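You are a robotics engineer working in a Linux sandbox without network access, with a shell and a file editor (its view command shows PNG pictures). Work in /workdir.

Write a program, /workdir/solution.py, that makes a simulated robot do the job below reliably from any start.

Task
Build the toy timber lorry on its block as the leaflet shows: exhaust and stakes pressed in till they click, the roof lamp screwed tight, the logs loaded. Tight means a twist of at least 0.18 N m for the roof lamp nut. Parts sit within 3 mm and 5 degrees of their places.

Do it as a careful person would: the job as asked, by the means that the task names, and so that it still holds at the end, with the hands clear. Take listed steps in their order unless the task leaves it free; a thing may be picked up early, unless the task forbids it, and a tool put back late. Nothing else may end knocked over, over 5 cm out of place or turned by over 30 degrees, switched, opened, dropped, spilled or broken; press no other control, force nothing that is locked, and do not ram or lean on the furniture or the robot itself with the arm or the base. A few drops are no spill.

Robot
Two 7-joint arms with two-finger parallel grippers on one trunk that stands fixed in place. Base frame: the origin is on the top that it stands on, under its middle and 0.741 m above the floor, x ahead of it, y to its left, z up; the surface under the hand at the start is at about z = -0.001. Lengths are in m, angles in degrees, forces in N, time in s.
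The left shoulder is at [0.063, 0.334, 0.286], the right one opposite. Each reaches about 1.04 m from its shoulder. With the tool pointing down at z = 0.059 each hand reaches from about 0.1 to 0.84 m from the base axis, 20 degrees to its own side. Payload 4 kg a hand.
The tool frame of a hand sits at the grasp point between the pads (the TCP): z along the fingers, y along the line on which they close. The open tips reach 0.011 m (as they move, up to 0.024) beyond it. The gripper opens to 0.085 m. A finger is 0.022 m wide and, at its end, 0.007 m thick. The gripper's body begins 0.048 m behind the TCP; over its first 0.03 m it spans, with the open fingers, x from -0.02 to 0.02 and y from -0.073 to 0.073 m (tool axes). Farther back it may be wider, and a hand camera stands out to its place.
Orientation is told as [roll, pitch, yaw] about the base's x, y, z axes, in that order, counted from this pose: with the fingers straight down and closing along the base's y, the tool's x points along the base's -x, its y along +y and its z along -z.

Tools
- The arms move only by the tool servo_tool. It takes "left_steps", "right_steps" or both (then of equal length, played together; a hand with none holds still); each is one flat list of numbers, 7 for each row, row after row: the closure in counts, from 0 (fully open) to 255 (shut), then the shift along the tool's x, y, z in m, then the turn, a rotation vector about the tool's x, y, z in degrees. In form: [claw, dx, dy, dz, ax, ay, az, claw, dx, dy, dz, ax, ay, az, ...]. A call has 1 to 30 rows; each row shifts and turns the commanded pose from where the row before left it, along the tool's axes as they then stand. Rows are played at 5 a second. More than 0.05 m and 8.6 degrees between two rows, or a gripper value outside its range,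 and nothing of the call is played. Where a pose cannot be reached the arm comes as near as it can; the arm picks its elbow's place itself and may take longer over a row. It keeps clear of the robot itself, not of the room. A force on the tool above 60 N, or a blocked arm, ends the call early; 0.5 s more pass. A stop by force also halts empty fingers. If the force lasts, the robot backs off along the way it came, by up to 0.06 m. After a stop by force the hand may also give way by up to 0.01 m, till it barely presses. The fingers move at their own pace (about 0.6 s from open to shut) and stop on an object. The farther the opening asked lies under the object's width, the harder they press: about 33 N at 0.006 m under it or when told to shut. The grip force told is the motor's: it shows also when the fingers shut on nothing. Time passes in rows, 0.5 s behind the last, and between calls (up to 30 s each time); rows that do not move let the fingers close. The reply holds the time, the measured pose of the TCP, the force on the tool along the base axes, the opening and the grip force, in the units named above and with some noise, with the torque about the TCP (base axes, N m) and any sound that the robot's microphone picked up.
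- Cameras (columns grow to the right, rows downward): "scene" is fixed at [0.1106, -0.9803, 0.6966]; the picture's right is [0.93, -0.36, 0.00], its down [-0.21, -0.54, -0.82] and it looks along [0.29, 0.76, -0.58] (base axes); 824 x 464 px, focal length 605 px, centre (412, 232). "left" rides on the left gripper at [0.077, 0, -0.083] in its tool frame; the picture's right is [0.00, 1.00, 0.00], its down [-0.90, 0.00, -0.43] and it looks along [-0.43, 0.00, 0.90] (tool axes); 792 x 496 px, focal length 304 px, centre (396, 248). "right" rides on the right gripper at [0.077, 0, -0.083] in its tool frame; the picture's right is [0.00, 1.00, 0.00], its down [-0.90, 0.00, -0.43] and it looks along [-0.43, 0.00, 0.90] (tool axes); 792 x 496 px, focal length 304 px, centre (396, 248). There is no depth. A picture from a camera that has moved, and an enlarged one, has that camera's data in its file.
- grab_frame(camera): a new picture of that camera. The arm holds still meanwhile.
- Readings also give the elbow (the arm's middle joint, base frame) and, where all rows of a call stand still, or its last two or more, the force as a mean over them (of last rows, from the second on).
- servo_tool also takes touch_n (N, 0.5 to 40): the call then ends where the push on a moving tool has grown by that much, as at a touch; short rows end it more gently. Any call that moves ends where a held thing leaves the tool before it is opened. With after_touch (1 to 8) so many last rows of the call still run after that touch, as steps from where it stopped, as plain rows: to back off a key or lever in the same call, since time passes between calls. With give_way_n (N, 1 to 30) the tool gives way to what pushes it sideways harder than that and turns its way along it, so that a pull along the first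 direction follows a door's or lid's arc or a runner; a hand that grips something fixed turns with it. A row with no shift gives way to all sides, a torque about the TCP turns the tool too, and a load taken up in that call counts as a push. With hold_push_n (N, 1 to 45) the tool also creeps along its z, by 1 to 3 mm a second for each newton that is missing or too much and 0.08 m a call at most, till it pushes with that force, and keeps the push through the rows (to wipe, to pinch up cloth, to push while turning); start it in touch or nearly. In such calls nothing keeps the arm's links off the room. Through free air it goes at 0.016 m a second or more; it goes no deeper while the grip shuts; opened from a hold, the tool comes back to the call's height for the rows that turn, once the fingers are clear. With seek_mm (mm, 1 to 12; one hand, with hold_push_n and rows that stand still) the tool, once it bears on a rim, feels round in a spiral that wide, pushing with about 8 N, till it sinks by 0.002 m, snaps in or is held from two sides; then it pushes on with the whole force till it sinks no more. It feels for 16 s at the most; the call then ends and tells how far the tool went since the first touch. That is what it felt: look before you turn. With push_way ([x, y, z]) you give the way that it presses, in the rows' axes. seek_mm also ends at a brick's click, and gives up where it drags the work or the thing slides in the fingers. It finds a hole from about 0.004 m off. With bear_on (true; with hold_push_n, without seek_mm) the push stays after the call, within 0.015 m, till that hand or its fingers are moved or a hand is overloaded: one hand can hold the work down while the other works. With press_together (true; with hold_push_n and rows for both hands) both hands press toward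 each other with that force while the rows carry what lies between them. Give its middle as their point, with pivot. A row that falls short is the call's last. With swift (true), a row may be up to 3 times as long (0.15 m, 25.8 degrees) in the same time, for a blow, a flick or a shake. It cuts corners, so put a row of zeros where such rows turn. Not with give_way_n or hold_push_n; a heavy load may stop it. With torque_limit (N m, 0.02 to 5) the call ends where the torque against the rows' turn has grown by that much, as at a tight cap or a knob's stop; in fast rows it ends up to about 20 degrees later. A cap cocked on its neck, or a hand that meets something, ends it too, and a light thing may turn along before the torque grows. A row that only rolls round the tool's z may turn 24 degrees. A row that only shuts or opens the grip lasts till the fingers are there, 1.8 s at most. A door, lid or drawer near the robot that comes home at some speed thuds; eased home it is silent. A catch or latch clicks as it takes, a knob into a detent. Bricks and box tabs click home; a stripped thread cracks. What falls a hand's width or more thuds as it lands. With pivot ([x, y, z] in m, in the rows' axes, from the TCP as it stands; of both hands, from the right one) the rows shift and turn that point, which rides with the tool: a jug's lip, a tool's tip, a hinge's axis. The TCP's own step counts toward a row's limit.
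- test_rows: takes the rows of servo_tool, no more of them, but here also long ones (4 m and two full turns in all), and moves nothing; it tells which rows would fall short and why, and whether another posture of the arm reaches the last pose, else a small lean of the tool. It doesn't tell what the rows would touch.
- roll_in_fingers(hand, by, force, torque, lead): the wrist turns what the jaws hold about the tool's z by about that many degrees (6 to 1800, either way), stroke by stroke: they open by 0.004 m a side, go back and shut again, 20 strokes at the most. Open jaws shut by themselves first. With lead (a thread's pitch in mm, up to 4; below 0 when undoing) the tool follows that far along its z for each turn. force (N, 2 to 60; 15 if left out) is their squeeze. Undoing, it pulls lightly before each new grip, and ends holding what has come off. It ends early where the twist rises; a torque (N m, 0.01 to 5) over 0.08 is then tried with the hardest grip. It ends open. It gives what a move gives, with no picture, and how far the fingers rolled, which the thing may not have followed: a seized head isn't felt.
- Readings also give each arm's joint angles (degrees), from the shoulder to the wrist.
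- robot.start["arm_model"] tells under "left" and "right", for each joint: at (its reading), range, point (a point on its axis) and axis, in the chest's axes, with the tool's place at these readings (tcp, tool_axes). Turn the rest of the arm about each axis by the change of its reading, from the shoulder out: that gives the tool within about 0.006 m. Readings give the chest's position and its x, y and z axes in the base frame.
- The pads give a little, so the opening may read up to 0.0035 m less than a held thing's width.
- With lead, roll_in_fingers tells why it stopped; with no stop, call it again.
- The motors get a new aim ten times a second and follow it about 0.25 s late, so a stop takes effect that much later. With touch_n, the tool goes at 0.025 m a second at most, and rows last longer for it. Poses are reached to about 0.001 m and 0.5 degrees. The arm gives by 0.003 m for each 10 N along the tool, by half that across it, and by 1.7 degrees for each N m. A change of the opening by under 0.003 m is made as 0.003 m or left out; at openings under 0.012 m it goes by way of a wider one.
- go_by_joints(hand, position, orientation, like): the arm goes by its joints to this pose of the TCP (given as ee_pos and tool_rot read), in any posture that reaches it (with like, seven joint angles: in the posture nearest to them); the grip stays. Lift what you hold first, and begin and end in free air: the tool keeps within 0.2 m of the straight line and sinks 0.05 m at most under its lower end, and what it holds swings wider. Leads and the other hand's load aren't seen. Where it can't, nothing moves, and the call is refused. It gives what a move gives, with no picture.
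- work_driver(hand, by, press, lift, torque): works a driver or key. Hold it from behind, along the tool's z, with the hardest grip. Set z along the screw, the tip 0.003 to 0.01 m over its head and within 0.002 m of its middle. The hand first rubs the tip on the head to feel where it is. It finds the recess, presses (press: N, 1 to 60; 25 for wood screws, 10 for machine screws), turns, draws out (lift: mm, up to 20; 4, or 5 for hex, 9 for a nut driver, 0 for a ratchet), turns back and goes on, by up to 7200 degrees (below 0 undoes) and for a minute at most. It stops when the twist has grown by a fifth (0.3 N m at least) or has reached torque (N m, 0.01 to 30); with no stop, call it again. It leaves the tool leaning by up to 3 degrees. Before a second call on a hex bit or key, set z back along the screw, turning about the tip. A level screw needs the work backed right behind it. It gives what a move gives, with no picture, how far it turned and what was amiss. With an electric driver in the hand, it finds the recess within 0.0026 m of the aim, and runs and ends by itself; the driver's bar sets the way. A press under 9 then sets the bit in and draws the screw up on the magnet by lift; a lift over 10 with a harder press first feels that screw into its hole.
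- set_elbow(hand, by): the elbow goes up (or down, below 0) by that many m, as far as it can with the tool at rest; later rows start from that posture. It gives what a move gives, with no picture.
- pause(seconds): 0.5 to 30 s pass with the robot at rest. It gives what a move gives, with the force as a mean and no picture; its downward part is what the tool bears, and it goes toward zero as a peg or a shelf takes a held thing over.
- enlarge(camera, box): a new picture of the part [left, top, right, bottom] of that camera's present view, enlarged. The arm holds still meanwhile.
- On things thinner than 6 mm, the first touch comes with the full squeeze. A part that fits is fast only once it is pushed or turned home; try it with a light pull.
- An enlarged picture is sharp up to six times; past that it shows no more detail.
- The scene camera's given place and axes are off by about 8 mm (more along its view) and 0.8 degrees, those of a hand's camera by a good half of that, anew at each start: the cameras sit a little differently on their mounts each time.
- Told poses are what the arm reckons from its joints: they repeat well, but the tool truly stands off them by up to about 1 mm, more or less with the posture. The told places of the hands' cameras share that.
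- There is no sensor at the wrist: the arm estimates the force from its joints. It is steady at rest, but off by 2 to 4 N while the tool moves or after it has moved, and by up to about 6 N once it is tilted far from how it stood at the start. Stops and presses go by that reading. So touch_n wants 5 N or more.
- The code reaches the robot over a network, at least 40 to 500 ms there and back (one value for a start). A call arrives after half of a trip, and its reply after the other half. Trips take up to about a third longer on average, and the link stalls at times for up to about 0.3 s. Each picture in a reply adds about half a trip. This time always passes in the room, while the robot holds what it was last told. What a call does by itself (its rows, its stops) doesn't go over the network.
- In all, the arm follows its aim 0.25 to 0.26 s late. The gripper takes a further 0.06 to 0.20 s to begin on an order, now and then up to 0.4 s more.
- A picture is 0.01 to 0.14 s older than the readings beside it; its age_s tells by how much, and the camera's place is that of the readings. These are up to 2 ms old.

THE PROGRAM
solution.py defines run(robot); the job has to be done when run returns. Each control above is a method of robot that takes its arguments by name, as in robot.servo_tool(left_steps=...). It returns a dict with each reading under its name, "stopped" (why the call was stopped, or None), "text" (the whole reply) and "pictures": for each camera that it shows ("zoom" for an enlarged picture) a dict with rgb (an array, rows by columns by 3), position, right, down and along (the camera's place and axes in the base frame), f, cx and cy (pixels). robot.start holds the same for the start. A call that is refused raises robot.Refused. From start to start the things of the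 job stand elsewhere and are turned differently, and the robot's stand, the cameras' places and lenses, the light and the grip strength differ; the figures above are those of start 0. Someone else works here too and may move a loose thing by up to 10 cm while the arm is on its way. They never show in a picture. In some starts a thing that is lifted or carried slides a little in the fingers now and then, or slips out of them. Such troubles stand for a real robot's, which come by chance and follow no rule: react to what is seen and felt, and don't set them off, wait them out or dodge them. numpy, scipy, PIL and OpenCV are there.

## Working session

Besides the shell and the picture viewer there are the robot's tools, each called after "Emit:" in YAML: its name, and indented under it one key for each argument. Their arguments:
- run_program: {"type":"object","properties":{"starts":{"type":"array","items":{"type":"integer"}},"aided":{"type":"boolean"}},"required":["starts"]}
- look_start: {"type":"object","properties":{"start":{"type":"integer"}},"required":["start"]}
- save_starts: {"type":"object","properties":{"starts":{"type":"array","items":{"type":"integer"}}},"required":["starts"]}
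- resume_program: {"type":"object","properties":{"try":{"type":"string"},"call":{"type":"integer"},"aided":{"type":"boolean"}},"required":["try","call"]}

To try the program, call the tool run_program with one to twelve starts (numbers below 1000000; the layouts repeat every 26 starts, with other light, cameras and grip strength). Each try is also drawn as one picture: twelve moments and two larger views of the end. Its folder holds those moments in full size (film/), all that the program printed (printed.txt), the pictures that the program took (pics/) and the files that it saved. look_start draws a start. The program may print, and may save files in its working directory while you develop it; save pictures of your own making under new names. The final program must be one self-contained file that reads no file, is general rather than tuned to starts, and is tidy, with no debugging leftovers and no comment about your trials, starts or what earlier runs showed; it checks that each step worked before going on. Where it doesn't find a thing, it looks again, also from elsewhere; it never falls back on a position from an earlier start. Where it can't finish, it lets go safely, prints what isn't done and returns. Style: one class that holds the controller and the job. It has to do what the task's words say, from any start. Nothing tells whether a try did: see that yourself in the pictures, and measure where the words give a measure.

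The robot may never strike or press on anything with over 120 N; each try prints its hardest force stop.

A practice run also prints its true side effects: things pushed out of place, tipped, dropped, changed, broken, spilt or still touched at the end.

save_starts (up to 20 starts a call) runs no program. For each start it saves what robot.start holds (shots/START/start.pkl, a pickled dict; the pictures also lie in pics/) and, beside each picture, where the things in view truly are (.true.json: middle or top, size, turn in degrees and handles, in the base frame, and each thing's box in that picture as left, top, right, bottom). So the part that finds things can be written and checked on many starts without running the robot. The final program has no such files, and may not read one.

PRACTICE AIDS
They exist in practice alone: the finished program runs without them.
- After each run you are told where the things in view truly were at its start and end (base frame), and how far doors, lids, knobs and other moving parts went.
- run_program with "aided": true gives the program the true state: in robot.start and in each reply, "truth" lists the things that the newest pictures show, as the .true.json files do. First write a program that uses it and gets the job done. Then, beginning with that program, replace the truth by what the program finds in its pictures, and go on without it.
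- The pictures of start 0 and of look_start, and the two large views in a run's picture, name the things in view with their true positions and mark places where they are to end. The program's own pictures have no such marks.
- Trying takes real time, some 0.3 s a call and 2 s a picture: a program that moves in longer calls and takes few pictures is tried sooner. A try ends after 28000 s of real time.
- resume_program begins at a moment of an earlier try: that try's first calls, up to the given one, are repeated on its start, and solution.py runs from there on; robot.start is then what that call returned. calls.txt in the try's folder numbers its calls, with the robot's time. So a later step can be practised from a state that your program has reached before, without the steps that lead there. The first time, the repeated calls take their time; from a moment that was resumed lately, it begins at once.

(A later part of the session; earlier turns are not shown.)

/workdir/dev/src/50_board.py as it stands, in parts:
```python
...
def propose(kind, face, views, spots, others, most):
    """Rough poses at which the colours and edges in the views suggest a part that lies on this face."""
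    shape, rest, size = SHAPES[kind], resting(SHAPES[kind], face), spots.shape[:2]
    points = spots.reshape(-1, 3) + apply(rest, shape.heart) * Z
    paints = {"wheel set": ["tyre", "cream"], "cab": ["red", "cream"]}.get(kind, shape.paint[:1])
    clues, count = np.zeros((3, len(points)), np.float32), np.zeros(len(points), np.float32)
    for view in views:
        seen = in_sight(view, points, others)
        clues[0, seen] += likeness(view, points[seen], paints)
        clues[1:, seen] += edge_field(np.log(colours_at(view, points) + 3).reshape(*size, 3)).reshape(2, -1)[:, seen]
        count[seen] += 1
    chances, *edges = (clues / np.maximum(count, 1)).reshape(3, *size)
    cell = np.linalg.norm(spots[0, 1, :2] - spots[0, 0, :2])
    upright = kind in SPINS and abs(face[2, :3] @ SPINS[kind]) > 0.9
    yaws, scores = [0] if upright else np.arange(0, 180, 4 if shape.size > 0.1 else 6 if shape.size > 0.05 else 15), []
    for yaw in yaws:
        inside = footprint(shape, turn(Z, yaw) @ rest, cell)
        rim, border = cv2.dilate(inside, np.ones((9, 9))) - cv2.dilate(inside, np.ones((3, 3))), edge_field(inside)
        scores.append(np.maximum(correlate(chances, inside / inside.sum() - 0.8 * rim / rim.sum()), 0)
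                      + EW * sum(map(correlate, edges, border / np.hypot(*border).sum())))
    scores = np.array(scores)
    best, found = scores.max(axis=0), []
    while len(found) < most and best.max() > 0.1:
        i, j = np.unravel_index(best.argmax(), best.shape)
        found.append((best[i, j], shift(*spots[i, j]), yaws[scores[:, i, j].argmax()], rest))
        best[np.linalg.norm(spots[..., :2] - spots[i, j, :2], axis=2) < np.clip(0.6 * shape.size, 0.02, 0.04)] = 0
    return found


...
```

```bash
cd /workdir/dev; cat src/70_job.py
```

```text
    # ------------------------------------------------------------ choosing a grip

    def stances(self, hand, tools, lift, most_lean=60):
        """A first cost for each of an array of tool poses: infinite where the arm cannot hold it or lift from it."""
        lean = np.degrees(np.arccos(np.clip(-tools[..., 2, 2], -1, 1)))
        slope = np.degrees(np.arcsin(np.clip(np.abs(tools[..., 2, 1]), 0, 1)))
        cost, possible = np.full(lean.shape, np.inf), (lean < most_lean + 2) & (slope < 36)
        if possible.any():
            joints, margin = posture(self.arms[hand], [tools[possible], raised(tools[possible], lift)])
            cost[possible] = np.where(margin.min(axis=0) > 4, strain(joints, margin).max(axis=0), np.inf)
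        for other, pose in self.avoided:
            if other == hand:
                cost[(np.abs(tools[..., :3, 3] - pose[:3, 3]).max(axis=-1) < 0.02)
                     & (np.abs(tools[..., :3, :3] - pose[:3, :3]).max(axis=(-1, -2)) < 0.25)] = np.inf
        return cost + 4 * lean / most_lean + slope / 5

    def crowding(self, hand, tool, width, opening, bodies):
        """A cost for how little room the hand has on its way to a tool pose; infinite where it would touch."""
        gap = self.room_for(hand, tool, width, bodies, far=6 * MM)
        for lift in (0, 0.012, 0.03, 0.06, 0.1):
            if gap > 0.8 * MM:
                gap = min(gap, self.room_for(hand, backed(tool, lift), opening, bodies, far=6 * MM))
        return 0.1 * (6 - gap / MM) ** 2 if gap > 0.8 * MM else np.inf

    def best_stance(self, hand, tools, costs, width, plays, bodies, limit):
        """The cheapest of the tool poses, room included: its cost, its index and the opening for the fingers."""
        best = (limit, None, None)
        for i in np.argsort(costs)[:40]:
            for rank, play in enumerate(plays):
                if costs[i] + rank * 0.7 < best[0]:
                    cost = costs[i] + rank * 0.7 + self.crowding(hand, tools[i], width, min(width + play, OPEN), bodies)
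                    if cost < best[0]:
                        best = (cost, i, min(width + play, OPEN))
        return best

    def plan(self, thing, wish, hands=HANDS, near=None, bodies=None):
        """The best hand and grip to take a part up and put it at one of the wished poses, or None."""
        grips, bodies = grips_of(thing.kind), bodies or self.bodies(thing)
        picks, puts = thing.pose @ symmetries(thing.kind) @ grips.poses[:, None], wish.goals @ grips.poses[:, None]
        detour = 0 if near is None else 0.5 * np.abs(picks[..., :3, :3] - near[:3, :3]).sum(axis=(-1, -2))
        options = []
        for hand in hands:
            pick_costs = self.stances(hand, picks, 0.07) + detour
            useful = np.flatnonzero(np.isfinite(pick_costs).any(axis=1))
            put_costs = self.stances(hand, puts[useful], wish.lift, wish.lean) + wish.costs
            for g, costs in zip(useful, put_costs):
                own = grips.costs[g] + 0.3 * (hand in self.parked)
                options.append((own + pick_costs[g].min() + costs.min(), own, hand, g, pick_costs[g], costs))
        best = SimpleNamespace(cost=1000.0)
        for count, (least, own, hand, g, pick_costs, put_costs) in enumerate(sorted(options, key=lambda option: option[0])):
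            if least > best.cost - 0.05 or count > (60 if best.cost < 1000 else 400):
                break
            width, model = grips.widths[g], hand_model(round(grips.widths[g] / MM) + 7)
            if clearance(apply(grips.poses[g], model.points), model.radii, [(thing.shape, np.eye(4))]) < 2.4 * MM:
                continue
            pick, i, opening = self.best_stance(hand, picks[g], pick_costs, width, (0.014, 7 * MM), bodies,
                                                best.cost - own - put_costs.min())
            if i is not None:
                put, j, _ = self.best_stance(hand, puts[g], put_costs, width, (6 * MM,), bodies, best.cost - own - pick)
                if j is not None:
                    best = SimpleNamespace(cost=own + pick + put, hand=hand, grip=grips.poses[g], width=width, opening=opening,
                                           tool=picks[g, i], goal=wish.goals[j])
        self.log("plan", thing.kind, *([best.hand, "%.1f" % best.cost, "grip", pp(best.grip), "pick", pp(best.tool), "put", pp(best.goal @ best.grip), round(best.opening / MM)] if best.cost < 1000 else ["NONE"]))  #DBG
        return best if best.cost < 1000 else None

    def seat(self, step):
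        """Where the step's part belongs, going by the part that takes it."""
        return self.of_kind(step.host)[0].pose @ shift(*step.place - np.array(ORIGINS[step.host]) * MM)

    def seat_wish(self, step):
        """The poses at which the step's part may be let go; a log may roll the last bit down beside its neighbour."""
        drops, spins = np.array([0, 4, 8, 11, 13, 16] if step.kind == "log" else [0]), symmetries(step.kind)
        spins = spins[::3] if step.kind == "log" else spins
        return SimpleNamespace(goals=np.concatenate([raised(self.seat(step), drop * MM) @ spins for drop in drops]),
                               costs=np.repeat(drops / 3, len(spins)), lift=step.depth + 0.02,
                               lean={"nut": 1, "stake": 35, "exhaust": 35}.get(step.kind, 60))

    def rest_wish(self, thing, count, spins):
        """Poses at which a part can be laid down on a bare piece of the board, the right way up for choice."""
        cell, middle = 5 * MM, np.array([0.45, 0.0])
        ticks = [np.arange(-half - cell, half + 2 * cell, cell) for half in BOARD_SIZE / 2]
        spots = apply(self.board, grid(*ticks, [0]))
        bare = np.abs(top_of(self.bodies(thing), spots) - spots[:, 2]) < MM
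        room = cv2.distanceTransform(np.uint8(bare).reshape(len(ticks[0]), -1), cv2.DIST_L2, 3) * cell
        goals, costs = [], []
        for face in RESTS[thing.kind]:
            rest, cost = resting(thing.shape, FACES[face]), (0, 60, 30, 30, 30, 30)[face]
            cost = 60 - 2 * cost if thing.kind in PRESS_FITS else cost
            for yaw in range(0, 360, 30):
                covered = footprint(thing.shape, turn(Z, yaw) @ rest, cell)
                least = cv2.erode(room, covered, borderType=cv2.BORDER_CONSTANT, borderValue=0).ravel()
                prices = np.where(least > 0.01, np.maximum(0.05 - least, 0) * 150, np.inf)
                prices += np.linalg.norm(spots[:, :2] - middle, axis=1) * 10
                for _ in range(count):
                    i = prices.argmin()
                    goals.append(shift(*spots[i]) @ pose_of(self.board[:3, :3]) @ turn(Z, yaw) @ rest @ spins)
                    costs += [prices[i] + cost] * len(spins)
                    prices[np.linalg.norm(spots - spots[i], axis=1) < 0.12] = np.inf
        return SimpleNamespace(goals=np.concatenate(goals), costs=np.array(costs), lift=0.05, lean=60)

    # ------------------------------------------------------------ taking a part up

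    def go_to(self, hand, tool):
        """Travels to a pose that the plan needs; where the arm cannot, later plans keep away from it."""
        try:
            self.travel(hand, tool)
        except Unreached:
            self.avoided.append((hand, tool))
            raise

    def free(self, hand, tool, room=0.012):
        load = None if self.held is None else apply(self.held.in_hand, skin_of(self.held.kind))
        return posture(self.arms[hand], tool)[1] > 4 and self.room_for(hand, tool, self.width(hand), self.bodies(), load) > room

    def hover_over(self, thing, hand, tool):
        """A pose over the grip from which the hand's camera sees the part."""
        top = apply(thing.pose, thing.shape.box)[:, 2].max()
        for height in (0.045, 0.03, 0.015):
            hover = backed(tool, max(min(top, tool[2, 3] + 0.04) + height + finger_reach(self.width(hand)) - tool[2, 3], 0.04))
            if posture(self.arms[hand], hover)[1] > 4:
                break
        return hover

    def side_view(self, thing, hand, tool):
        """A view of a part from beside the line of the grip, with the hand turned as for the grip."""
        heart, span = apply(thing.pose, thing.shape.heart), max(0.21, 2.6 * thing.shape.size)
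        poses = [pose_of(tool[:3, :3], heart - tool[:3, :3] @ (far * span * unit(SIGHT + (x, y, 0)) + self.mounts[hand][:3, 3]))
                 for far in (1, 1.3) for x, y in ((0, 0.4), (0, -0.4), (0.2, 0), (-0.25, 0.4), (-0.25, -0.4))]
        for pose in poses:
            if self.free(hand, pose, 0.02):
                self.go_to(hand, pose)
                self.settle()
                return self.photograph(hand, self.around(thing))
        return self.look_at(heart, span, self.around(thing), hands=[hand])

    def approach(self, thing, wish):
        """Looks closely at a part and brings a hand over it; tells the plan, or None where no grip serves the wish."""
        plan = self.plan(thing, wish)
        if plan is None:
            return None
        hand = plan.hand
        self.set_fingers(hand, plan.opening)
        views = [self.side_view(thing, hand, plan.tool)]
        self.locate(thing, views)
        if not thing.clear and thing.kind == "bonnet":
            self.inspect(thing, views)
        for _ in range(4):
            plan = self.plan(thing, wish, [hand], plan.tool)
            if plan is None:
                return None
            hover = self.hover_over(thing, hand, plan.tool)
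            if len(views) > 1 and self.arrived(hand, hover, 0.02, 12):
                return plan
            self.go_to(hand, hover)
            self.settle()
            views = [views[0], self.photograph(hand, self.around(thing))]
            self.locate(thing, views, 6 * MM)
            if not thing.clear:
                self.inspect(thing, views)
        raise Trouble(f"the {thing.kind} does not keep still")

    def take(self, thing, wish):
        """Grips a part so that the wish can be met, and lifts it; tells the plan, or None."""
        plan = self.approach(thing, wish)
        if plan is None:
            return None
        hand = plan.hand
        if abs(self.width(hand) - plan.opening) > 2 * MM:
            self.set_fingers(hand, plan.opening)
        self.follow(hand, [backed(plan.tool, 0.035)], 0.012, 4)
        stopped = self.follow(hand, [backed(plan.tool, 0.03), backed(plan.tool, 8 * MM)], 4 * MM, touch_n=8)
        stopped = stopped or self.follow(hand, [plan.tool], 2.5 * MM, touch_n=8)
        if not self.arrived(hand, plan.tool, 2.5 * MM):
            self.avoided += [] if stopped else [(hand, plan.tool)]
            self.follow(hand, [backed(self.tool(hand), 0.06)], 0.015)
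            raise Trouble(f"the fingers do not get down to the {thing.kind}")
        self.set_fingers(hand, 0)
        self.log("gripped", thing.kind, "width %.1f of %.1f" % (self.width(hand) / MM, plan.width / MM), "off", pp(inverse(plan.tool) @ self.tool(hand)), self.reading[hand + "_grip_force"])  #DBG
        if not -5 * MM < self.width(hand) - plan.width < 2.5 * MM:
            self.set_fingers(hand, plan.opening)
            self.follow(hand, [backed(self.tool(hand), 0.06)], 0.015)
            raise Trouble(f"the fingers have not got the {thing.kind}")
        missed = inverse(self.tool(hand)) @ plan.tool
        thing.in_hand, thing.width, thing.hand = shift(missed[0, 3], 0, missed[2, 3]) @ inverse(plan.grip), plan.width, hand
        self.held = thing
        self.lift(hand)
        return plan

    def lift(self, hand):
        """Lifts the held part straight up, until it is over all that stands under or through it."""
        start, thing = self.tool(hand), self.held
        body = apply(start @ thing.in_hand, grid(*map(np.arange, thing.shape.low, thing.shape.high + 4 * MM, [4 * MM] * 3)))
        rise = np.clip(top_of(self.bodies(), body).max() + 0.012 - body[:, 2].min(), 0.04, 0.16)
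        self.follow(hand, [raised(start, 0.015)], 5 * MM)
        self.check_hold(hand)
        self.follow(hand, [raised(start, rise)], 0.012)
        self.check_hold(hand)

    def check_hold(self, hand):
        """Notices a part that has slipped out of the fingers, and looks for it."""
        thing = self.held
        if thing and thing.hand == hand and self.width(hand) < thing.width - 6 * MM:
            self.held, near = None, self.tool(hand)[:3, 3]
            self.log("DROPPED", thing.kind, near)  #DBG
            self.follow(hand, [raised(self.tool(hand), 0.05)], 0.015)
            self.set_fingers(hand, 0.06)
            self.lose(thing, near)
            raise Trouble(f"the {thing.kind} slipped out")

    def fit_in_hand(self, view):
        """Fits the held part to a view and notes how it lies in the hand."""
        thing, tool = self.held, view.tool
        pose = tool @ thing.in_hand
        found = fit(thing.shape, pose, [view], [2 * MM, 0.3 * MM, 2 * MM, 1, 4, 1], reach=2 * MM, axes=tool)
        if found.share < 0.7:
            poses = [tool @ turn(Y, angle) @ thing.in_hand for angle in np.arange(-12, 13) * min(0.15 / thing.shape.size, 3)]
            shifts = grid(np.arange(-12, 13) * MM, [0], np.arange(-8, 17, 2) * MM) @ tool[:3, :3].T
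            start = best_match(thing.shape, poses, shifts, [view], 1.2 * MM)[0]
            found = max(found, fit(thing.shape, start, [view], [4 * MM, 0.3 * MM, 4 * MM, 1, 6, 1], reach=2 * MM, axes=tool),
                        key=lambda one: one.share)
        self.log("in hand", thing.kind, pp(inverse(tool) @ found.pose @ inverse(thing.in_hand)), "%.2f" % found.share)  #DBG
        if found.share > 0.45:
            thing.in_hand = unspun(thing.kind, inverse(tool) @ found.pose, thing.in_hand)
        return found.share > 0.45

    def let_go(self, hand, rise=0.07):
        thing, self.held = self.held, None
        thing.pose = self.tool(hand) @ thing.in_hand
        self.set_fingers(hand, thing.width + 6 * MM)
        self.follow(hand, [backed(self.tool(hand), 0.03)], 8 * MM)
        self.follow(hand, [raised(self.tool(hand), rise - 0.03)], 0.02)
```

```bash
cd /workdir/dev; cat src/75_mount.py; cat src/90_dev.py src/main.py
```

```text
    def held_view(self, hand, points):
        """A view of the held part together with the given points."""
        self.settle()
        self.check_hold(hand)
        thing = self.held
        thing.pose = self.tool(hand) @ thing.in_hand
        view = self.photograph(hand, np.r_[self.around(thing, 0.012), points])
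        if not self.fit_in_hand(view):
            raise Trouble(f"the {thing.kind} is not to be seen in the hand")
        view.covers.append((thing.shape, view.tool @ thing.in_hand))
        return view

    def feel_down(self, hand, tool, start, end=-2.5 * MM, force=6):
        """Lowers the tool from one height over a pose toward another; tells the height at which it comes to bear."""
        self.follow(hand, [raised(tool, start + 2 * MM)], 4 * MM, 2)
        self.follow(hand, [raised(tool, start)], 1.2 * MM, 2)
        heights = [start]
        while heights[-1] > end:
            heights.append(heights[-1] - (3 * MM if 0.014 < heights[-1] < start - 0.018 else MM))
        self.follow(hand, [raised(tool, height) for height in heights[1:]], touch_n=force)
        self.check_hold(hand)
        self.log("  down", pp(inverse(tool) @ self.tool(hand)), self.reading[hand + "_contact_force"])  #DBG
        return self.tool(hand)[2, 3] - tool[2, 3]

    def put_down(self):
        """Lays the held part down on a bare piece of the board."""
        thing, hand = self.held, self.held.hand
        self.lift(hand)
        wish = self.rest_wish(thing, 3, symmetries(thing.kind))
        for _ in range(8):
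            tools = wish.goals @ inverse(thing.in_hand)
            costs = self.stances(hand, tools, wish.lift) + wish.costs
            _, i, _ = self.best_stance(hand, tools, costs, thing.width, (6 * MM,), self.bodies(), np.inf)
            if i is None:
                break
            goal = wish.goals[i]
            self.log("put down at", pp(goal), "tool", pp(tools[i]))  #DBG
            site = apply(goal, grid(*np.linspace(thing.shape.low - 0.01, thing.shape.high + 0.01, 9).T))
            site[:, 2] = self.board[2, 3]
            try:
                self.go_to(hand, raised(tools[i], 0.05))
            except Unreached:
                site = None
            if site is not None:
                view = self.held_view(hand, site)
                seen = site[in_sight(view, site, self.screens())]
                if (np.abs(hues_at(view, seen) - view.mat)[:, 1] > 0.12).sum() <= 0.08 * len(seen):
                    self.feel_down(hand, goal @ inverse(thing.in_hand), 8 * MM, -6 * MM)
                    return self.let_go(hand)
            wish.costs[np.linalg.norm(wish.goals[:, :2, 3] - goal[:2, 3], axis=1) < 0.05] = np.inf
        self.follow(hand, [raised(self.tool(hand), self.board[2, 3] - self.tool(hand)[2, 3])], 4 * MM, touch_n=6)
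        self.let_go(hand)

    def clear_way(self, thing, wish):
        """Lays aside a loose part that keeps the hand from meeting the wish for this one."""
        loose = [other for other in self.things if not other.placed and other is not thing]
        plan = self.plan(thing, wish, bodies=self.bodies(thing, *loose))
        for other in loose if plan else []:
            if any(np.isinf(self.crowding(plan.hand, tool, plan.width, plan.opening, [(other.shape, other.pose)]))
                   for tool in (plan.tool, plan.goal @ plan.grip)) and self.lay_anew(other):
                return True
        return False

    def lay_anew(self, thing):
        """Takes a part up in any way and lays it down where, and as, it is easier to grip."""
        if self.take(thing, self.rest_wish(thing, 2, symmetries(thing.kind)[::9])):
            self.put_down()
            return True
        return False

    def fetch(self, step):
        """Takes up a part for the step and tells the plan; None if something had to be found or moved first."""
        wish = self.seat_wish(step)
        loose = sorted((thing for thing in self.of_kind(step.kind) if not thing.placed),
                       key=lambda thing: (thing.tries, offset(thing.pose, self.seat(step))[0]))
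        if not loose:
            return self.search(step.kind, self.board[:3, 3])
        for thing in loose:
            thing.tries += 1
            plan = self.take(thing, wish)
            if plan:
                return plan
        for thing in loose:
            self.inspect(thing)
            plan = self.take(thing, wish)
            if plan or self.clear_way(thing, wish) or self.lay_anew(thing):
                return plan
        if not any(self.clear_way(thing, self.rest_wish(thing, 2, symmetries(thing.kind)[::9])) for thing in loose):
            raise Trouble(f"the {step.kind} lies where no hand can grip it")

    # ------------------------------------------------------------ putting a part on the lorry

    def fit_lorry(self, views, host="block", reach=0.03):
        """Fits the block with what is built on it, and then the part that takes the next one."""
        built = [thing for thing in self.things if thing.placed]
        block, rigid = self.of_kind("block")[0], [thing for thing in built if thing.kind not in SPINS]
        whole = merged([(thing.shape, np.array(ORIGINS[thing.kind]) * MM) for thing in rigid])
        others, level = self.screens(*built), [5 * MM, 5 * MM, 0.5 * MM, 0.1, 0.1, 3]
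        screens = others + [(thing.shape, thing.pose) for thing in built if thing.kind in SPINS]
        found = fit(whole, block.pose, views, level, screens, 3 * MM)
        if found.share < 0.68:
            poses = [block.pose @ turn(Z, angle * reach / 0.03) for angle in range(-10, 11)]
            start = best_match(whole, poses, square(reach, reach / 20), views, reach / 15, others, 150)[0]
            found = max(found, fit(whole, start, views, level, others, reach / 10), key=lambda one: one.share - 0.1 * (one is not found))
        self.log("lorry", pp(inverse(block.pose) @ found.pose), "%.2f" % found.share)  #DBG
        if found.share < 0.5:
            return False
        moved = found.pose @ np.linalg.inv(block.pose)
        for thing in built:
            thing.pose = moved @ thing.pose
        if host != "block":
            host = self.of_kind(host)[0]
            host.pose = fit(host.shape, block.pose @ shift(*np.array(ORIGINS[host.kind]) * MM), views,
                            [0.4 * MM, 0.4 * MM, 0.1 * MM, 0.05, 0.05, 0.3], self.screens(host), MM).pose
            self.log("host", host.kind, pp(inverse(block.pose) @ host.pose))  #DBG
        return True

    def lorry_views(self, span, count=2):
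        """Views of the whole lorry from either side."""
        block = self.of_kind("block")[0]
        points = apply(block.pose, corners((-0.45 * span, -0.25 * span, 0), (0.45 * span, 0.25 * span, 0.14)))
        ways = [unit(block.pose[:3, :3] @ way) for way in ((0.15, 0.5, -1), (-0.15, -0.5, -1))]
        return [self.look_at(apply(block.pose, 0.06 * Z), span, points, way=way) for way in ways[:count]]

    def find_lorry(self):
        for span in (0.36, 0.5):
            if self.fit_lorry(self.lorry_views(span), reach=span - 0.3):
                self.block_lost = False
                return
        raise Trouble("the block is nowhere to be seen")

    def seating(self, step, spin):
        """The tool pose that seats the held part, aimed at the mouth of its seat."""
        return raised(self.seat(step) @ shift(z=step.depth) @ spin @ inverse(self.held.in_hand), -step.depth)

    def sight_seat(self, hand, step, views):
        views = views + [self.held_view(hand, apply(self.seat(step), corners((-0.045, -0.04, 0), (0.045, 0.04, 0.01))))]
        if not self.fit_lorry(views, step.host):
            self.block_lost = True
            raise Trouble("the block is not where it was")
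        return views

    def line_up(self, hand, step, spin):
        """Brings the held part over its seat by sight, and tells the tool pose that seats it."""
        above, views = step.depth + 0.012, []
        hover = raised(self.seating(step, spin), above)
        asides = [raised(shift(*(hover[:3, :2] @ way) * (1, 1, 0)) @ hover, up) for up in (0.015, 0.05)
                  for way in ((-0.03, 0.06), (-0.03, -0.06), (0, 0.06), (0, -0.06), (-0.06, 0))]
        for pose in [pose for pose in asides if self.free(hand, pose)][:1]:
            self.go_to(hand, pose)
            views = self.sight_seat(hand, step, [])
        for _ in range(4):
            self.go_to(hand, raised(self.seating(step, spin), above))
            self.sight_seat(hand, step, views)
            tool = self.seating(step, spin)
            if self.room_for(hand, tool, self.held.width, self.bodies()) < -MM:
                break
            if self.arrived(hand, raised(tool, above), 4 * MM, 3):
                return tool
        raise Trouble(f"the {step.kind} lies badly in the fingers")

    def centred(self, hand, tool, height, way):
        """Feels to either end of the play that the bolt has in the held part, and tells the tool pose midway."""
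        ends = []
        for side in (1, -1):
            self.follow(hand, [raised(shift(*side * 2.5 * MM * way) @ tool, height)], MM)
            ends.append((self.tool(hand) - tool)[:3, 3] @ way)
        self.log("  walls", np.array(ends) / MM)  #DBG
        return shift(*np.mean(ends) * way) @ tool

    def peck(self, hand, step, tool, enough, count):
        """Lowers the held part into its seat; where it catches, tries again a little to the side. Tells if it got in."""
        along, across = self.seat(step)[:3, :2].T
        around = [np.sqrt(k) * 0.6 * MM * turn(Z, 137.5 * k)[:3, 0] for k in range(count)]
        asides, lowest, start = list(around), np.inf, step.depth + 3 * MM
        while asides:
            aside = shift(*asides.pop(0)) @ tool
            height = self.feel_down(hand, aside, start)
            if height < enough:
                return True
            start = height + 3 * MM
            if height < min(lowest, step.depth) - 4 * MM:
                tool, asides, lowest = aside, list(around), height
                if step.depth > 0.05 and abs(step.depth - THREAD - height) < 4 * MM:
                    tool = self.centred(hand, tool, start, along)
                    asides = [y * MM * across for y in (0, 0.5, -0.5, 0, 0.9, -0.9, 0.3, -0.3, 1.3, -1.3) * 2]
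        return False

    def touch_rim(self, hand, step, tool):
        """Feels for the face beside a seat's mouth, and corrects the tool pose along the camera's line of sight."""
        thing, seat = self.held, self.seat(step)
        ways = [unit(tool[:3, 1] * (side, side, 0)) for side in (1, -1)]
        way = max(ways, key=lambda way: self.room_for(hand, raised(shift(*4 * MM * way) @ tool, step.depth), thing.width,
                                                      self.bodies(), far=3 * MM) - MM * way @ seat[:3, 1] * np.sign(step.place[1]))
        error = self.feel_down(hand, shift(*4 * MM * way) @ tool, step.depth + 5 * MM, step.depth - 7 * MM) - step.depth
        sight = apply(thing.in_hand, np.zeros(3)) - self.mounts[hand][:3, 3]
        sight = tool[:3, :3] @ sight
        self.log("  rim error %.1f" % (error / MM))  #DBG
        self.follow(hand, [raised(self.tool(hand), 3 * MM)])
        return shift(*sight / min(sight[2], -0.7 * np.linalg.norm(sight)) * error) @ tool

    def insert(self, hand, step, spin):
        """Lowers the held part into its seat, or a press fit or the nut into its mouth; tells the tool pose that seats it."""
        for count in (7, 12, 18):
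            tool, enough = self.line_up(hand, step, spin), 3 * MM
            if step.kind in PRESS_FITS or step.kind == "nut":
                tool, enough = self.touch_rim(hand, step, tool), step.depth - 2 * MM
            if self.peck(hand, step, tool, enough, count):
                if step.kind in SPINS:
                    return tool
                self.held_view(hand, np.zeros((0, 3)))
                if all(np.less(offset(self.tool(hand) @ self.held.in_hand, self.seat(step)), (3.5 * MM, 2))):
                    return tool
            self.lift(hand)
        raise Trouble(f"the {step.kind} does not go into its seat")

    def push_in(self, hand, tool):
        """Pushes the held press fit down until it clicks or slides in the fingers."""
        at = raised(self.aims[hand], tool[2, 3] - self.aims[hand][2, 3])
        for beyond in (4, 7, 10, 13, 16):
            if self.clicked() or self.tool(hand)[2, 3] < tool[2, 3] - 2.5 * MM:
                break
            self.follow(hand, [raised(at, -beyond * MM)], 1.5 * MM)
            self.log("  push", beyond, pp(inverse(tool) @ self.tool(hand)), self.reading[hand + "_contact_force"], self.heard)  #DBG
        self.follow(hand, [raised(at, self.tool(hand)[2, 3] - at[2, 3])], 4 * MM)

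    def clicked(self):
        return "snap" in self.heard or "click" in self.heard

    def upright_over(self, point, width, opening, bodies):
        """A hand and a tool pose at a point, with the fingers pointing straight down."""
        tools = np.array([tool_pose(point, yaw) for yaw in range(0, 360, 10)])
        options = [self.best_stance(hand, tools, self.stances(hand, tools, 0.04) + (hand in self.parked)
                                    + np.abs(tools - self.tool(hand)).sum(axis=(1, 2)) / 4,
                                    width, (opening - width,), bodies, np.inf)[:2] + (hand,) for hand in HANDS]
        _, i, hand = min(options, key=lambda option: option[0])
        if i is None:
            raise Trouble("there is no room for the hand")
        return hand, tools[i]

    def press_top(self, step, forces):
        """Presses on a part that stands over its place with the shut fingertips, harder each time until it clicks."""
        top = apply(self.seat(step), SHAPES[step.kind].high * Z) + finger_reach(0) * Z
        hand, tool = self.upright_over(top, 0, 0, self.bodies(step.part))
        self.go_to(hand, raised(tool, 0.035))
        self.set_fingers(hand, 0)
        if self.feel_down(hand, tool, 0.015, -7 * MM) > -4 * MM:
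            for force in forces:
                if not self.clicked():
                    self.follow(hand, [self.aims[hand]] * 8, hold_push_n=force)
                    self.log("  press", force, pp(inverse(tool) @ self.tool(hand)), self.reading[hand + "_contact_force"], self.heard)  #DBG
        self.follow(hand, [raised(tool, 0.05)], 0.01)
        self.set_fingers(hand, 0.05)

    def screw_down(self, hand, tool):
        self.held = None
        for _ in range(4):
            reply = self.command("roll_in_fingers", hand=hand, by=900, force=20, torque=0.26, lead=1.5)
            self.log("ROLL", pp(inverse(tool) @ self.tool(hand)), [l for l in reply["text"].splitlines() if not l.startswith(("left", "right", "chest"))])  #DBG
            if reply["stopped"]:
                break

    def sits(self, step, views):
        """Whether the views show the step's part at its place."""
        thing, seat = step.part, self.seat(step)
        found = fit(thing.shape, seat, views, [2 * MM, 2 * MM, 0.7 * MM, 2, 2, 2], self.screens(thing), 3 * MM)
        pose = unspun(thing.kind, found.pose, seat)
        self.log("SITS", thing.kind, pp(inverse(seat) @ pose), "%.2f" % found.share)  #DBG
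        return found.share > 0.55 and all(np.less(offset(pose, seat), (2.4 * MM, 4)))

    def confirm(self, hand, step):
        """Checks that the step's part is at its place; if it is not, it counts as loose again."""
        thing, seat = step.part, self.seat(step)
        thing.pose = seat
        self.settle()
        if not self.sits(step, [self.photograph(hand, self.around(thing, 0.03))]):
            views = self.lorry_views(0.28)
            if not (self.fit_lorry(views, step.host) and self.sits(step, views)):
                step.part, thing.tries = None, -1
                self.locate(thing, views, 0.02)
                raise Trouble(f"the {thing.kind} has not stayed at its place")
        thing.placed = True

    def mount(self, step):
        """Fetches the step's part, puts it in its place and checks it."""
        plan = self.fetch(step)
        if plan is None:
            return
        thing, hand, self.heard = self.held, plan.hand, ""
        tool = self.insert(hand, step, inverse(self.seat(step)) @ plan.goal)
        if step.kind in PRESS_FITS:
            self.push_in(hand, tool)
        elif step.kind == "nut":
            self.screw_down(hand, tool)
            self.held = thing
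        self.let_go(hand)
        step.part = thing
        if step.kind in PRESS_FITS and not self.clicked():
            self.press_top(step, (25, 35, 45))
            step.doubt = None if self.clicked() else "it did not click"
        if step.kind == "nut":  #DBG
            thing.pose = self.seat(step); self.settle(); self.sits(step, [self.photograph(hand, self.around(thing, 0.03))]); thing.placed = True  #DBG
            return  #DBG
        self.confirm(hand, step)

    # ------------------------------------------------------------ the job

    def persist(self, action, done, tries):
        """Repeats an action, with the hands emptied first, until it is done."""
        for _ in range(tries):
            try:
                if self.held:
                    self.put_down()
                if self.block_lost:
                    self.find_lorry()
                action()
            except (Trouble, ValueError) as trouble:
                self.log("TROUBLE", trouble, "" if isinstance(trouble, Trouble) else __import__("traceback").format_exc())  #DBG
                self.trouble = str(trouble)
            if done():
                return True
        return False

    def get_ready(self):
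        """Sets up the cameras and finds the block and the parts."""
        self.things = []
        self.wake()
        self.survey()
        if not self.of_kind("block"):
            self.search("block", self.board[:3, 3])
        block = self.of_kind("block")[0]
        self.inspect(block)
        block.placed = True

    def build(self):
        if self.persist(self.get_ready, lambda: any(thing.placed for thing in self.things), 3):
            for step in self.steps:
                self.log("=== STEP", step.kind, step.place)  #DBG
                if not self.persist(lambda: self.mount(step), lambda: step.part and step.part.placed, 12):
                    break
        self.persist(lambda: [self.park(hand) for hand in HANDS], lambda: len(self.parked) == 2, 3)
        if self.steps[-1].part:  #DBG
            views = self.lorry_views(0.28); self.fit_lorry(views); [self.sits(step, views) for step in self.steps]; [self.park(hand) for hand in HANDS]  #DBG

import pickle,time
np.set_printoptions(precision=3,suppress=True,linewidth=200)
def pp(T): return '(%s | %s)'%(' '.join('%.1f'%x for x in T[:3,3]*1e3),' '.join('%.1f'%x for x in Rotation.from_matrix(T[:3,:3]).as_euler('xyz',degrees=True)))
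import warnings;warnings.filterwarnings('ignore',message='Gimbal')
NAMES={'building block':'block','lorry underframe':'underframe','lorry wheel set':'wheel set','lorry deck':'deck','lorry bonnet':'bonnet','lorry cab':'cab','roof lamp nut':'nut','exhaust stack':'exhaust','yellow log stake':'stake','toy log':'log'}
class Dev(LorryBuilder):
    def __init__(s,robot):
        s.logf=open('log.txt','w');s.nview=0;s.ncall=0;s.truth={};s.t0=time.time()
        super().__init__(robot);s.note_truth(robot.start)
    def log(s,*a): print('[%d %.0fs c%.0f]'%(s.ncall,s.reading['clock'],time.process_time()),*a,file=s.logf,flush=True)
    def note_truth(s,r):
        for t in r.get('truth') or []:
            s.truth[(t['name'],tuple(t['centre']))]=t
        if r.get('truth'): s.lasttruth=r['truth']
    def log_call(s,name,args,reply):
        s.ncall+=1;s.note_truth(reply)
        extra=reply['text'].split('clock')[0].strip()
        if 'heard' in reply['text']: s.log('  HEARD',[r for r in reply['text'].splitlines() if 'heard' in r])
        if name not in('enlarge','grab_frame') and (reply.get('stopped') or len(extra)>60) and 'as much as was asked' not in extra: s.log('  >',name,'|',str(reply.get('stopped') or extra)[:200].replace('the force on the tool changed by as much as was asked; the commanded pose now lies on the row\'s line, as far along as the tool got','TOUCH').split('; the commanded')[0])
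    def save(s,name,picture,**k):
        cv2.imwrite(name+'.png',picture['rgb'][:,:,::-1])
        pickle.dump(dict(pic={a:b for a,b in picture.items() if a!='rgb'},read={a:b for a,b in s.reading.items() if a not in('pictures','text','arm_model')},truth=getattr(s,'lasttruth',None),**k),open(name+'.pkl','wb'))
    def log_view(s,hand,picture,view):
        view.n=s.nview;s.save('v%03d'%s.nview,picture,camera=view.camera,tool=view.tool,hand=hand,width=s.width(hand));s.nview+=1
    def log_pads(s,hand,picture): s.save('pads_%s%d'%(hand,s.ncall),picture,hand=hand)
    def error(s,thing,pose=None):
        pose=thing.pose if pose is None else pose;c=apply(pose,thing.shape.centre)
        T=[t for t in s.truth.values() if NAMES.get(t['name'])==thing.kind]
        if not T: return ''
        t=min(T,key=lambda t:np.linalg.norm(c-t['centre']))
        return 'err %s yaw %.0f tilt %s'%(((c-t['centre'])*1e3).round(1),(np.degrees(np.arctan2(pose[1,0],pose[0,0]))-t['yaw'])%360-180,t['tilt'])

def run(robot):
    b=Dev(robot)
    try: b.build()
    except Exception:
        import traceback;b.log(traceback.format_exc());print('CRASH')
    finally: pickle.dump(list(b.truth.values()),open('truth.pkl','wb'))
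```

```bash
cd /workdir/dev; sed -i 's/+ EW \* sum/+ 0.5 * sum/' src/50_board.py; cat ed.py lib.py t14.py lg.sh t30.py; ls ../runs | tr '\n' ' '; df -h /workdir | tail -1; nproc
```

```text
def sub(f,a,b,n=1):
    f='/workdir/dev/src/'+[x for x in __import__('os').listdir('/workdir/dev/src') if x.startswith(f)][0]
    s=open(f).read();assert s.count(a)>=1,(f,a[:80]);open(f,'w').write(s.replace(a,b,n))
def between(f,a,b,new):
    f='/workdir/dev/src/'+[x for x in __import__('os').listdir('/workdir/dev/src') if x.startswith(f)][0]
    s=open(f).read();i=s.index(a);j=s.index(b,i) if b else len(s);open(f,'w').write(s[:i]+new+s[j:])
import sys,pickle,glob,os,time
exec(''.join(open(f).read() for f in sorted(glob.glob('/workdir/dev/src/[0-8]*.py'))))
np.set_printoptions(precision=2,suppress=True,linewidth=190)
def loadv(f):
    f=f[:-4] if f[-4:] in('.pkl','.png') else f
    d=pickle.load(open(f+'.pkl','rb'));p=dict(d['pic']);p['rgb']=cv2.imread(f+'.png')[:,:,::-1]
    v=make_view(p,d['camera'],[(hand_model(round(d['width']/MM)),d['tool'])]);v.raw=p['rgb'];v.d=d;v.tool=d['tool'];v.name=f;return v
def overlay(v,bodies,others=(),im=None,col=(255,255,0),r=7):
    im=np.ascontiguousarray(v.raw[:,:,::-1]).copy() if im is None else im
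    for sh,T in bodies:
        own,px,n,sc=edge_samples(v,sh,T,others,3000)
        for p in px: cv2.circle(im,tuple(int(round(a*8)) for a in p),r,col,-1,cv2.LINE_AA,3)
    return im
def sheet(ims,cols,sc,out='/workdir/dev/m.png'):
    h=max(i.shape[0] for i in ims);w=max(i.shape[1] for i in ims)
    ims=[cv2.copyMakeBorder(i,0,h-i.shape[0],0,w-i.shape[1],0) for i in ims]
    ims=ims+[np.zeros_like(ims[0])]*(-len(ims)%cols)
    M=np.vstack([np.hstack(ims[i:i+cols]) for i in range(0,len(ims),cols)])
    cv2.imwrite(out,cv2.resize(M,None,fx=sc,fy=sc,interpolation=cv2.INTER_AREA))
def tri(*obs):
    A=np.zeros((3,3));b=np.zeros(3)
    for v,px in obs:
        d=unit(rays_through(v,px));P=np.eye(3)-np.outer(d,d);A+=P;b+=P@v.camera[:3,3]
    return np.linalg.solve(A,b)
def rtool(r,h):
    a=r[h+'_tool_rot'];return tool_pose(r[h+'_ee_pos'],a[2],a[1],a[0])
def pp(T): return '%s %s'%((T[:3,3]*1e3).round(1),Rotation.from_matrix(T[:3,:3]).as_euler('xyz',degrees=True).round(1))
import json
NAMES={'building block':'block','lorry underframe':'underframe','lorry wheel set':'wheel set','lorry deck':'deck','lorry bonnet':'bonnet','lorry cab':'cab','roof lamp nut':'nut','exhaust stack':'exhaust','yellow log stake':'stake','toy log':'log'}
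def shot_truth(s):
    seen={}
    for f in sorted(glob.glob(f'/workdir/shots/{s}/pics/*.true.json')):
        for t in json.load(open(f))['things']: seen[(t['name'],tuple(t['centre']))]=t
    return list(seen.values())
def true_board(T):
    st=[t for t in T if 'stake' in t['name']];ex=[t for t in T if 'exhaust' in t['name']]
    if len(st)==4: R=turn(Z,st[0]['yaw']);return shift(*np.mean([t['centre'] for t in st],0))@R@shift(-.251,.095,-.027)
    return shift(*ex[0]['centre'])@turn(Z,ex[0]['yaw'])@shift(.3,-.122,-.040)
def survey_views(run): return [loadv(f) for f in sorted(glob.glob(run+'/v00[0-5].pkl'))]
def run_truth(run,s):
    T={(t['name'],tuple(t['centre'])):t for t in shot_truth(s%26)} if not os.path.exists(run+'/truth.pkl') else {}
    if os.path.exists(run+'/truth.pkl'): T={(t['name'],tuple(t['centre'])):t for t in pickle.load(open(run+'/truth.pkl','rb'))}
    return list(T.values())
def truth_pose(t):
    k=NAMES[t['name']];sh=SHAPES[k];R=turn(Z,t['yaw']+180)
    if k=='nut' and t['tilt']>60: R=R@turn(Y,t['tilt'])
    return k,shift(*t['centre'])@R@shift(*-sh.centre)
from lib import *
def test(run,s,verbose=False):
    V=survey_views(run);TT=[truth_pose(t) for t in run_truth(run,s) if t['name'] in NAMES];t0=time.time()
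    B=fit_board(locate_board(V)[0],V).pose;L=fit_leaflet(B,V).pose
    floor=[(TABLE,raised(B,-.01)),(BOARD,B)];others=[(STAND,np.eye(4)),(LEAFLET,L),(BOARD,B)]
    for v in V: note_backdrop(v,B,others)
    c=apply(B,corners([-.62,-.42,0],[.55,.45,0]));xs,ys=[np.arange(c[:,i].min(),c[:,i].max(),.003) for i in(0,1)]
    spots=grid(xs,ys,[0]);spots[:,2]=np.minimum(top_of(floor,spots),B[2,3]);spots=spots.reshape(len(xs),len(ys),3)
    out=[]
    for k,n in COUNTS.items():
        t=time.time();F=detect(k,n,V,spots,others);o=k[:4]+':'
        for f in F:
            sh=SHAPES[k];e=[(np.linalg.norm(apply(f.pose,sh.centre)-apply(T,sh.centre))*1e3,T) for kk,T in TT if kk==k]
            if not e: o+=' (%.2f,%.2f)?'%(f.share,f.colour)
            else:
                d,T=min(e,key=lambda x:x[0]);ang=offset(f.pose,T)[1] if k not in SPINS else angle_between(f.pose[:3,:3]@SPINS[k],T[:3,:3]@SPINS[k])
                if k in('log','wheel set'): ang=min(ang,180-ang)
                o+=' %.2f,%.2f'%(f.share,f.colour)+('' if d<6 and ang<16 else ' BAD(%.0f,%.0f)'%(d,ang))
            others.append((sh,f.pose))
        if len(F)<n: o+=' MISSING'
        out.append(o+' %.0fs'%(time.time()-t))
    print(s,'%.0fs'%(time.time()-t0),' | '.join(out),flush=True)
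if __name__=='__main__':
  for r in sys.argv[1:]: test('../runs/'+r,int(r.split('start')[1]))
#!/bin/bash
# lg.sh RUN from-pattern [n]
grep -v '^\(left\|right\|chest\|clock\)' /workdir/runs/$1/log.txt | sed -n "/$2/,\$p" | grep -v 'TOUCH' | grep -v "${4:-zzzz}" | cut -c1-${W:-200} | head -${3:-80}
from lib import *
# true pose of logs near the deck, in deck axes, through the log steps
for run in sys.argv[1:]:
    print(run);last=None
    for f in sorted(glob.glob(f'/workdir/runs/{run}/v*.pkl'))[-34:]:
        d=pickle.load(open(f,'rb'));T=d['truth'] or []
        st=[t for t in T if t['name']=='lorry deck']
        if st: deck=st[0]
        else: continue
        P=shift(*deck['centre'])@turn(Z,deck['yaw']+180)
        L=[(apply(inverse(P),t['centre'])*1e3+(57,0,0),t['tilt']) for t in T if t['name']=='toy log']
        s=' '.join('(%.1f %.1f %.0f t%d)'%(*c,t) for c,t in L if abs(c[0])<20 and abs(c[1])<20)
        if s!=last: print('  ',f[-8:-4],round(d['width']*1e3),s)
        last=s
003_start0 004_start0 005_start0 006_start1 006_start10 006_start11 006_start2 007_start3 007_start7 008_start7 009_start7 010_start0 011_start0 011_start1 011_start10 011_start11 011_start2 011_start3 011_start4 011_start5 011_start6 011_start7 011_start8 011_start9 012_start2 013_start2 014_start2 015_start2 016_start2 017_start2 018_start2 019_start2 020_start1 020_start3 020_start4 020_start7 020_start8 020_start9 /dev/vda        252G  2.2G   80G   3% /
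2
```

```bash
cd /workdir; grep -n 'STEP\|TROUBLE\|DROPPED\|Error\|ROLL\|put down\|SITS\|found' runs/020_start3/log.txt | cut -c1-260
```

```text
11:[36 90s c6] found block (354.7 157.4 2.6 | 0.6 0.0 79.2) 0.92 1.17 err [-0.1  0.3 -1.9] yaw 0 tilt 0
12:[36 90s c8] found deck (250.3 178.0 5.2 | 0.6 -0.2 79.2) 0.93 1.18 err [ 0.4 -0.   0.7] yaw 0 tilt 0
13:[36 90s c10] found underframe (472.6 135.4 4.1 | 0.2 0.0 79.2) 0.86 1.05 err [-0.2  0.4 -0.4] yaw 0 tilt 0
14:[36 90s c11] found bonnet (233.7 412.7 -2.4 | 3.5 12.7 178.3) 0.82 1.07 err [-0.   0.7 -3.1] yaw 0 tilt 14
15:[36 90s c13] found cab (535.4 509.4 6.9 | -2.1 -3.6 152.5) 0.97 1.22 err [-0.6  0.7  2.8] yaw 0 tilt 0
16:[36 90s c15] found wheel set (402.0 335.9 26.4 | -0.3 -0.1 97.5) 0.79 1.04 err [-0.  -0.1 -0.6] yaw -179 tilt 17
17:[36 90s c15] found wheel set (623.6 415.6 18.1 | 0.1 -3.3 142.6) 0.75 1.00 err [-0.4  0.6  1.1] yaw -0 tilt 0
18:[36 90s c15] found wheel set (442.9 447.6 28.6 | 0.2 -0.4 -1.8) 0.72 0.97 err [-0.1  0.6  1.6] yaw 0 tilt 20
19:[36 90s c17] found log (159.6 -160.4 13.9 | -10.8 -7.7 108.7) 0.78 1.03 err [ 0.6 -0.4  1.9] yaw 1 tilt 11
20:[36 90s c17] found log (465.5 -104.9 13.8 | -8.9 -1.0 78.0) 0.76 1.01 err [-0.5  0.1  1.8] yaw 180 tilt 11
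21:[36 90s c17] found log (353.0 -22.1 8.8 | 15.2 -0.1 61.4) 0.71 0.96 err [ 5.  13.9 -3.2] yaw 0 tilt 11
22:[36 90s c20] found nut (321.8 478.4 3.0 | 0.7 -0.4 -0.0) 0.96 1.07 err [ 0.7  0.2 -1. ] yaw -45 tilt 0
23:[36 90s c21] found stake (241.6 -9.6 5.4 | -0.0 0.1 -100.8) 0.97 1.22 err [ 0.6 -0.6 -0.6] yaw -180 tilt 0
24:[36 90s c21] found stake (233.9 -51.6 5.2 | -0.0 0.0 -100.8) 0.96 1.21 err [ 0.9  0.4 -0.8] yaw -180 tilt 0
25:[36 90s c21] found stake (224.4 -95.1 5.2 | -0.0 0.0 -100.8) 0.95 1.20 err [-0.5  0.9 -0.8] yaw -180 tilt 0
26:[36 90s c21] found stake (217.8 -138.4 4.9 | 0.1 -0.0 -100.8) 0.94 1.13 err [ 0.7  0.6 -1.1] yaw -180 tilt 0
27:[36 90s c21] found exhaust (545.7 427.9 5.2 | 0.1 0.1 -100.8) 0.89 1.14 
30:[43 121s c21] === STEP underframe [0.   0.   0.03]
44:[74 166s c22] SITS underframe (0.7 -0.1 1.7 | -0.1 -0.1 0.1) 0.86
45:[74 166s c22] === STEP wheel set [0.072 0.    0.045]
60:[104 206s c25] SITS wheel set (1.0 -0.1 0.3 | -0.4 0.0 0.2) 0.85
61:[104 206s c25] === STEP wheel set [-0.03   0.     0.045]
76:[137 261s c26] SITS wheel set (0.9 0.8 -0.6 | 0.4 -0.0 0.0) 0.77
77:[137 261s c26] === STEP wheel set [-0.082  0.     0.045]
92:[167 308s c28] SITS wheel set (-0.4 -0.1 0.4 | 0.7 0.0 -0.4) 0.80
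93:[167 308s c28] === STEP deck [0.    0.    0.052]
109:[203 371s c30] SITS deck (0.6 0.0 1.5 | 0.2 0.0 0.2) 0.98
110:[203 371s c30] === STEP exhaust [ 0.009 -0.019  0.054]
163:[287 487s c32] SITS exhaust (-0.1 0.9 -2.1 | -0.1 0.0 -0.0) 0.91
164:[287 487s c32] === STEP bonnet [0.096 0.    0.064]
183:[330 579s c35] SITS bonnet (-0.2 -0.1 -0.7 | 0.2 0.1 -0.4) 0.96
184:[330 579s c35] === STEP cab [0.045 0.    0.064]
200:[362 630s c37] SITS cab (-0.2 -0.7 0.8 | -0.1 -0.1 -0.1) 0.95
201:[362 630s c37] === STEP nut [0.05  0.    0.118]
213:[391 698s c46] put down at (443.9 0.8 3.0 | -0.0 -0.0 139.2) tool (448.0 -2.7 34.3 | -180.0 15.0 -40.8)
234:[432 837s c55] ROLL (0.8 0.9 -4.1 | -0.3 0.4 -179.9) ['clock: 837.0', 'fingers rolled: 900.0', 'strokes: 6']
235:[433 898s c55] ROLL (0.4 0.6 -0.8 | -0.2 0.3 -79.6) ['clock: 898.0', 'fingers rolled: 820.0', 'strokes: 6']
237:[434 948s c55] ROLL (-0.1 1.4 1.0 | -0.1 0.2 119.9) ['clock: 948.4', 'fingers rolled: 425.0', 'strokes: 5', 'stopped: the twist at the wrist rose to the torque asked for']
238:[439 954s c55] SITS nut (-0.3 0.5 -0.4 | 0.4 1.0 0.0) 0.96
239:[439 954s c55] === STEP stake [-0.02  -0.023  0.054]
262:[478 1006s c56] SITS stake (-0.4 -0.1 -0.2 | -0.6 -0.1 0.0) 0.96
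263:[478 1006s c56] === STEP stake [-0.02   0.023  0.054]
286:[517 1060s c57] SITS stake (0.4 0.1 -0.1 | -0.9 -0.0 0.0) 0.95
287:[517 1060s c57] === STEP stake [-0.094 -0.023  0.054]
308:[556 1121s c58] SITS stake (-0.0 0.3 -0.5 | -1.1 0.1 -0.0) 0.94
309:[556 1121s c58] === STEP stake [-0.094  0.023  0.054]
333:[595 1183s c60] SITS stake (-0.5 -0.1 0.4 | -0.3 0.7 -0.0) 0.91
334:[595 1183s c60] === STEP log [-0.057 -0.008  0.072]
348:[625 1233s c63] SITS log (-0.2 0.6 -0.8 | 0.0 1.2 0.0) 0.80
349:[625 1233s c63] === STEP log [-0.057  0.008  0.072]
363:[656 1287s c71] SITS log (-1.3 0.5 1.5 | 0.0 0.3 0.3) 0.50
366:[664 1307s c72] SITS log (0.8 1.2 0.3 | -0.0 0.1 -0.0) 0.73
367:[664 1307s c72] === STEP log [-0.057  0.     0.086]
384:[701 1373s c75] SITS log (0.5 -0.2 -0.7 | -0.0 1.3 -0.2) 0.53
387:[709 1395s c75] SITS log (0.1 0.0 -0.6 | 0.0 -0.1 -0.0) 0.53
389:[709 1395s c76] TROUBLE the log has not stayed at its place 
403:[740 1444s c80] SITS log (2.0 0.2 1.1 | -0.0 -1.3 0.1) 0.76
405:[748 1468s c81] SITS underframe (-0.0 -0.1 0.0 | 0.0 0.0 0.1) 0.96
406:[748 1468s c81] SITS wheel set (0.8 0.1 -0.9 | -0.3 0.0 0.4) 0.83
407:[748 1468s c81] SITS wheel set (0.9 1.1 0.0 | -0.2 0.0 0.4) 0.81
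408:[748 1468s c81] SITS wheel set (0.5 0.2 0.7 | -0.3 0.0 0.3) 0.82
409:[748 1468s c81] SITS deck (0.2 0.0 0.5 | -0.2 0.1 0.2) 0.92
410:[748 1468s c81] SITS exhaust (0.7 0.9 -0.2 | 0.7 -0.2 -0.0) 0.72
411:[748 1468s c81] SITS bonnet (-0.2 0.4 0.0 | -0.3 0.7 -0.1) 0.94
412:[748 1468s c81] SITS cab (0.2 -0.3 -0.3 | -0.3 -0.1 0.1) 0.91
413:[748 1468s c81] SITS nut (0.4 0.0 -0.0 | -0.0 0.2 -0.0) 0.97
414:[748 1468s c81] SITS stake (0.2 0.2 0.4 | 0.0 0.1 0.0) 0.93
415:[748 1468s c81] SITS stake (0.2 -0.7 0.2 | -0.8 -0.0 0.0) 0.94
416:[748 1468s c81] SITS stake (0.7 -0.2 0.4 | -0.1 -0.1 0.0) 0.92
417:[748 1468s c81] SITS stake (0.2 -0.8 0.3 | -0.7 0.3 -0.0) 0.91
418:[748 1468s c81] SITS log (-1.5 0.3 -0.1 | -0.0 0.4 -1.6) 0.62
419:[748 1468s c81] SITS log (-0.5 0.5 -0.1 | 0.0 0.1 0.2) 0.71
420:[748 1468s c81] SITS log (2.2 -0.1 -0.1 | 0.0 0.0 0.1) 0.55
```

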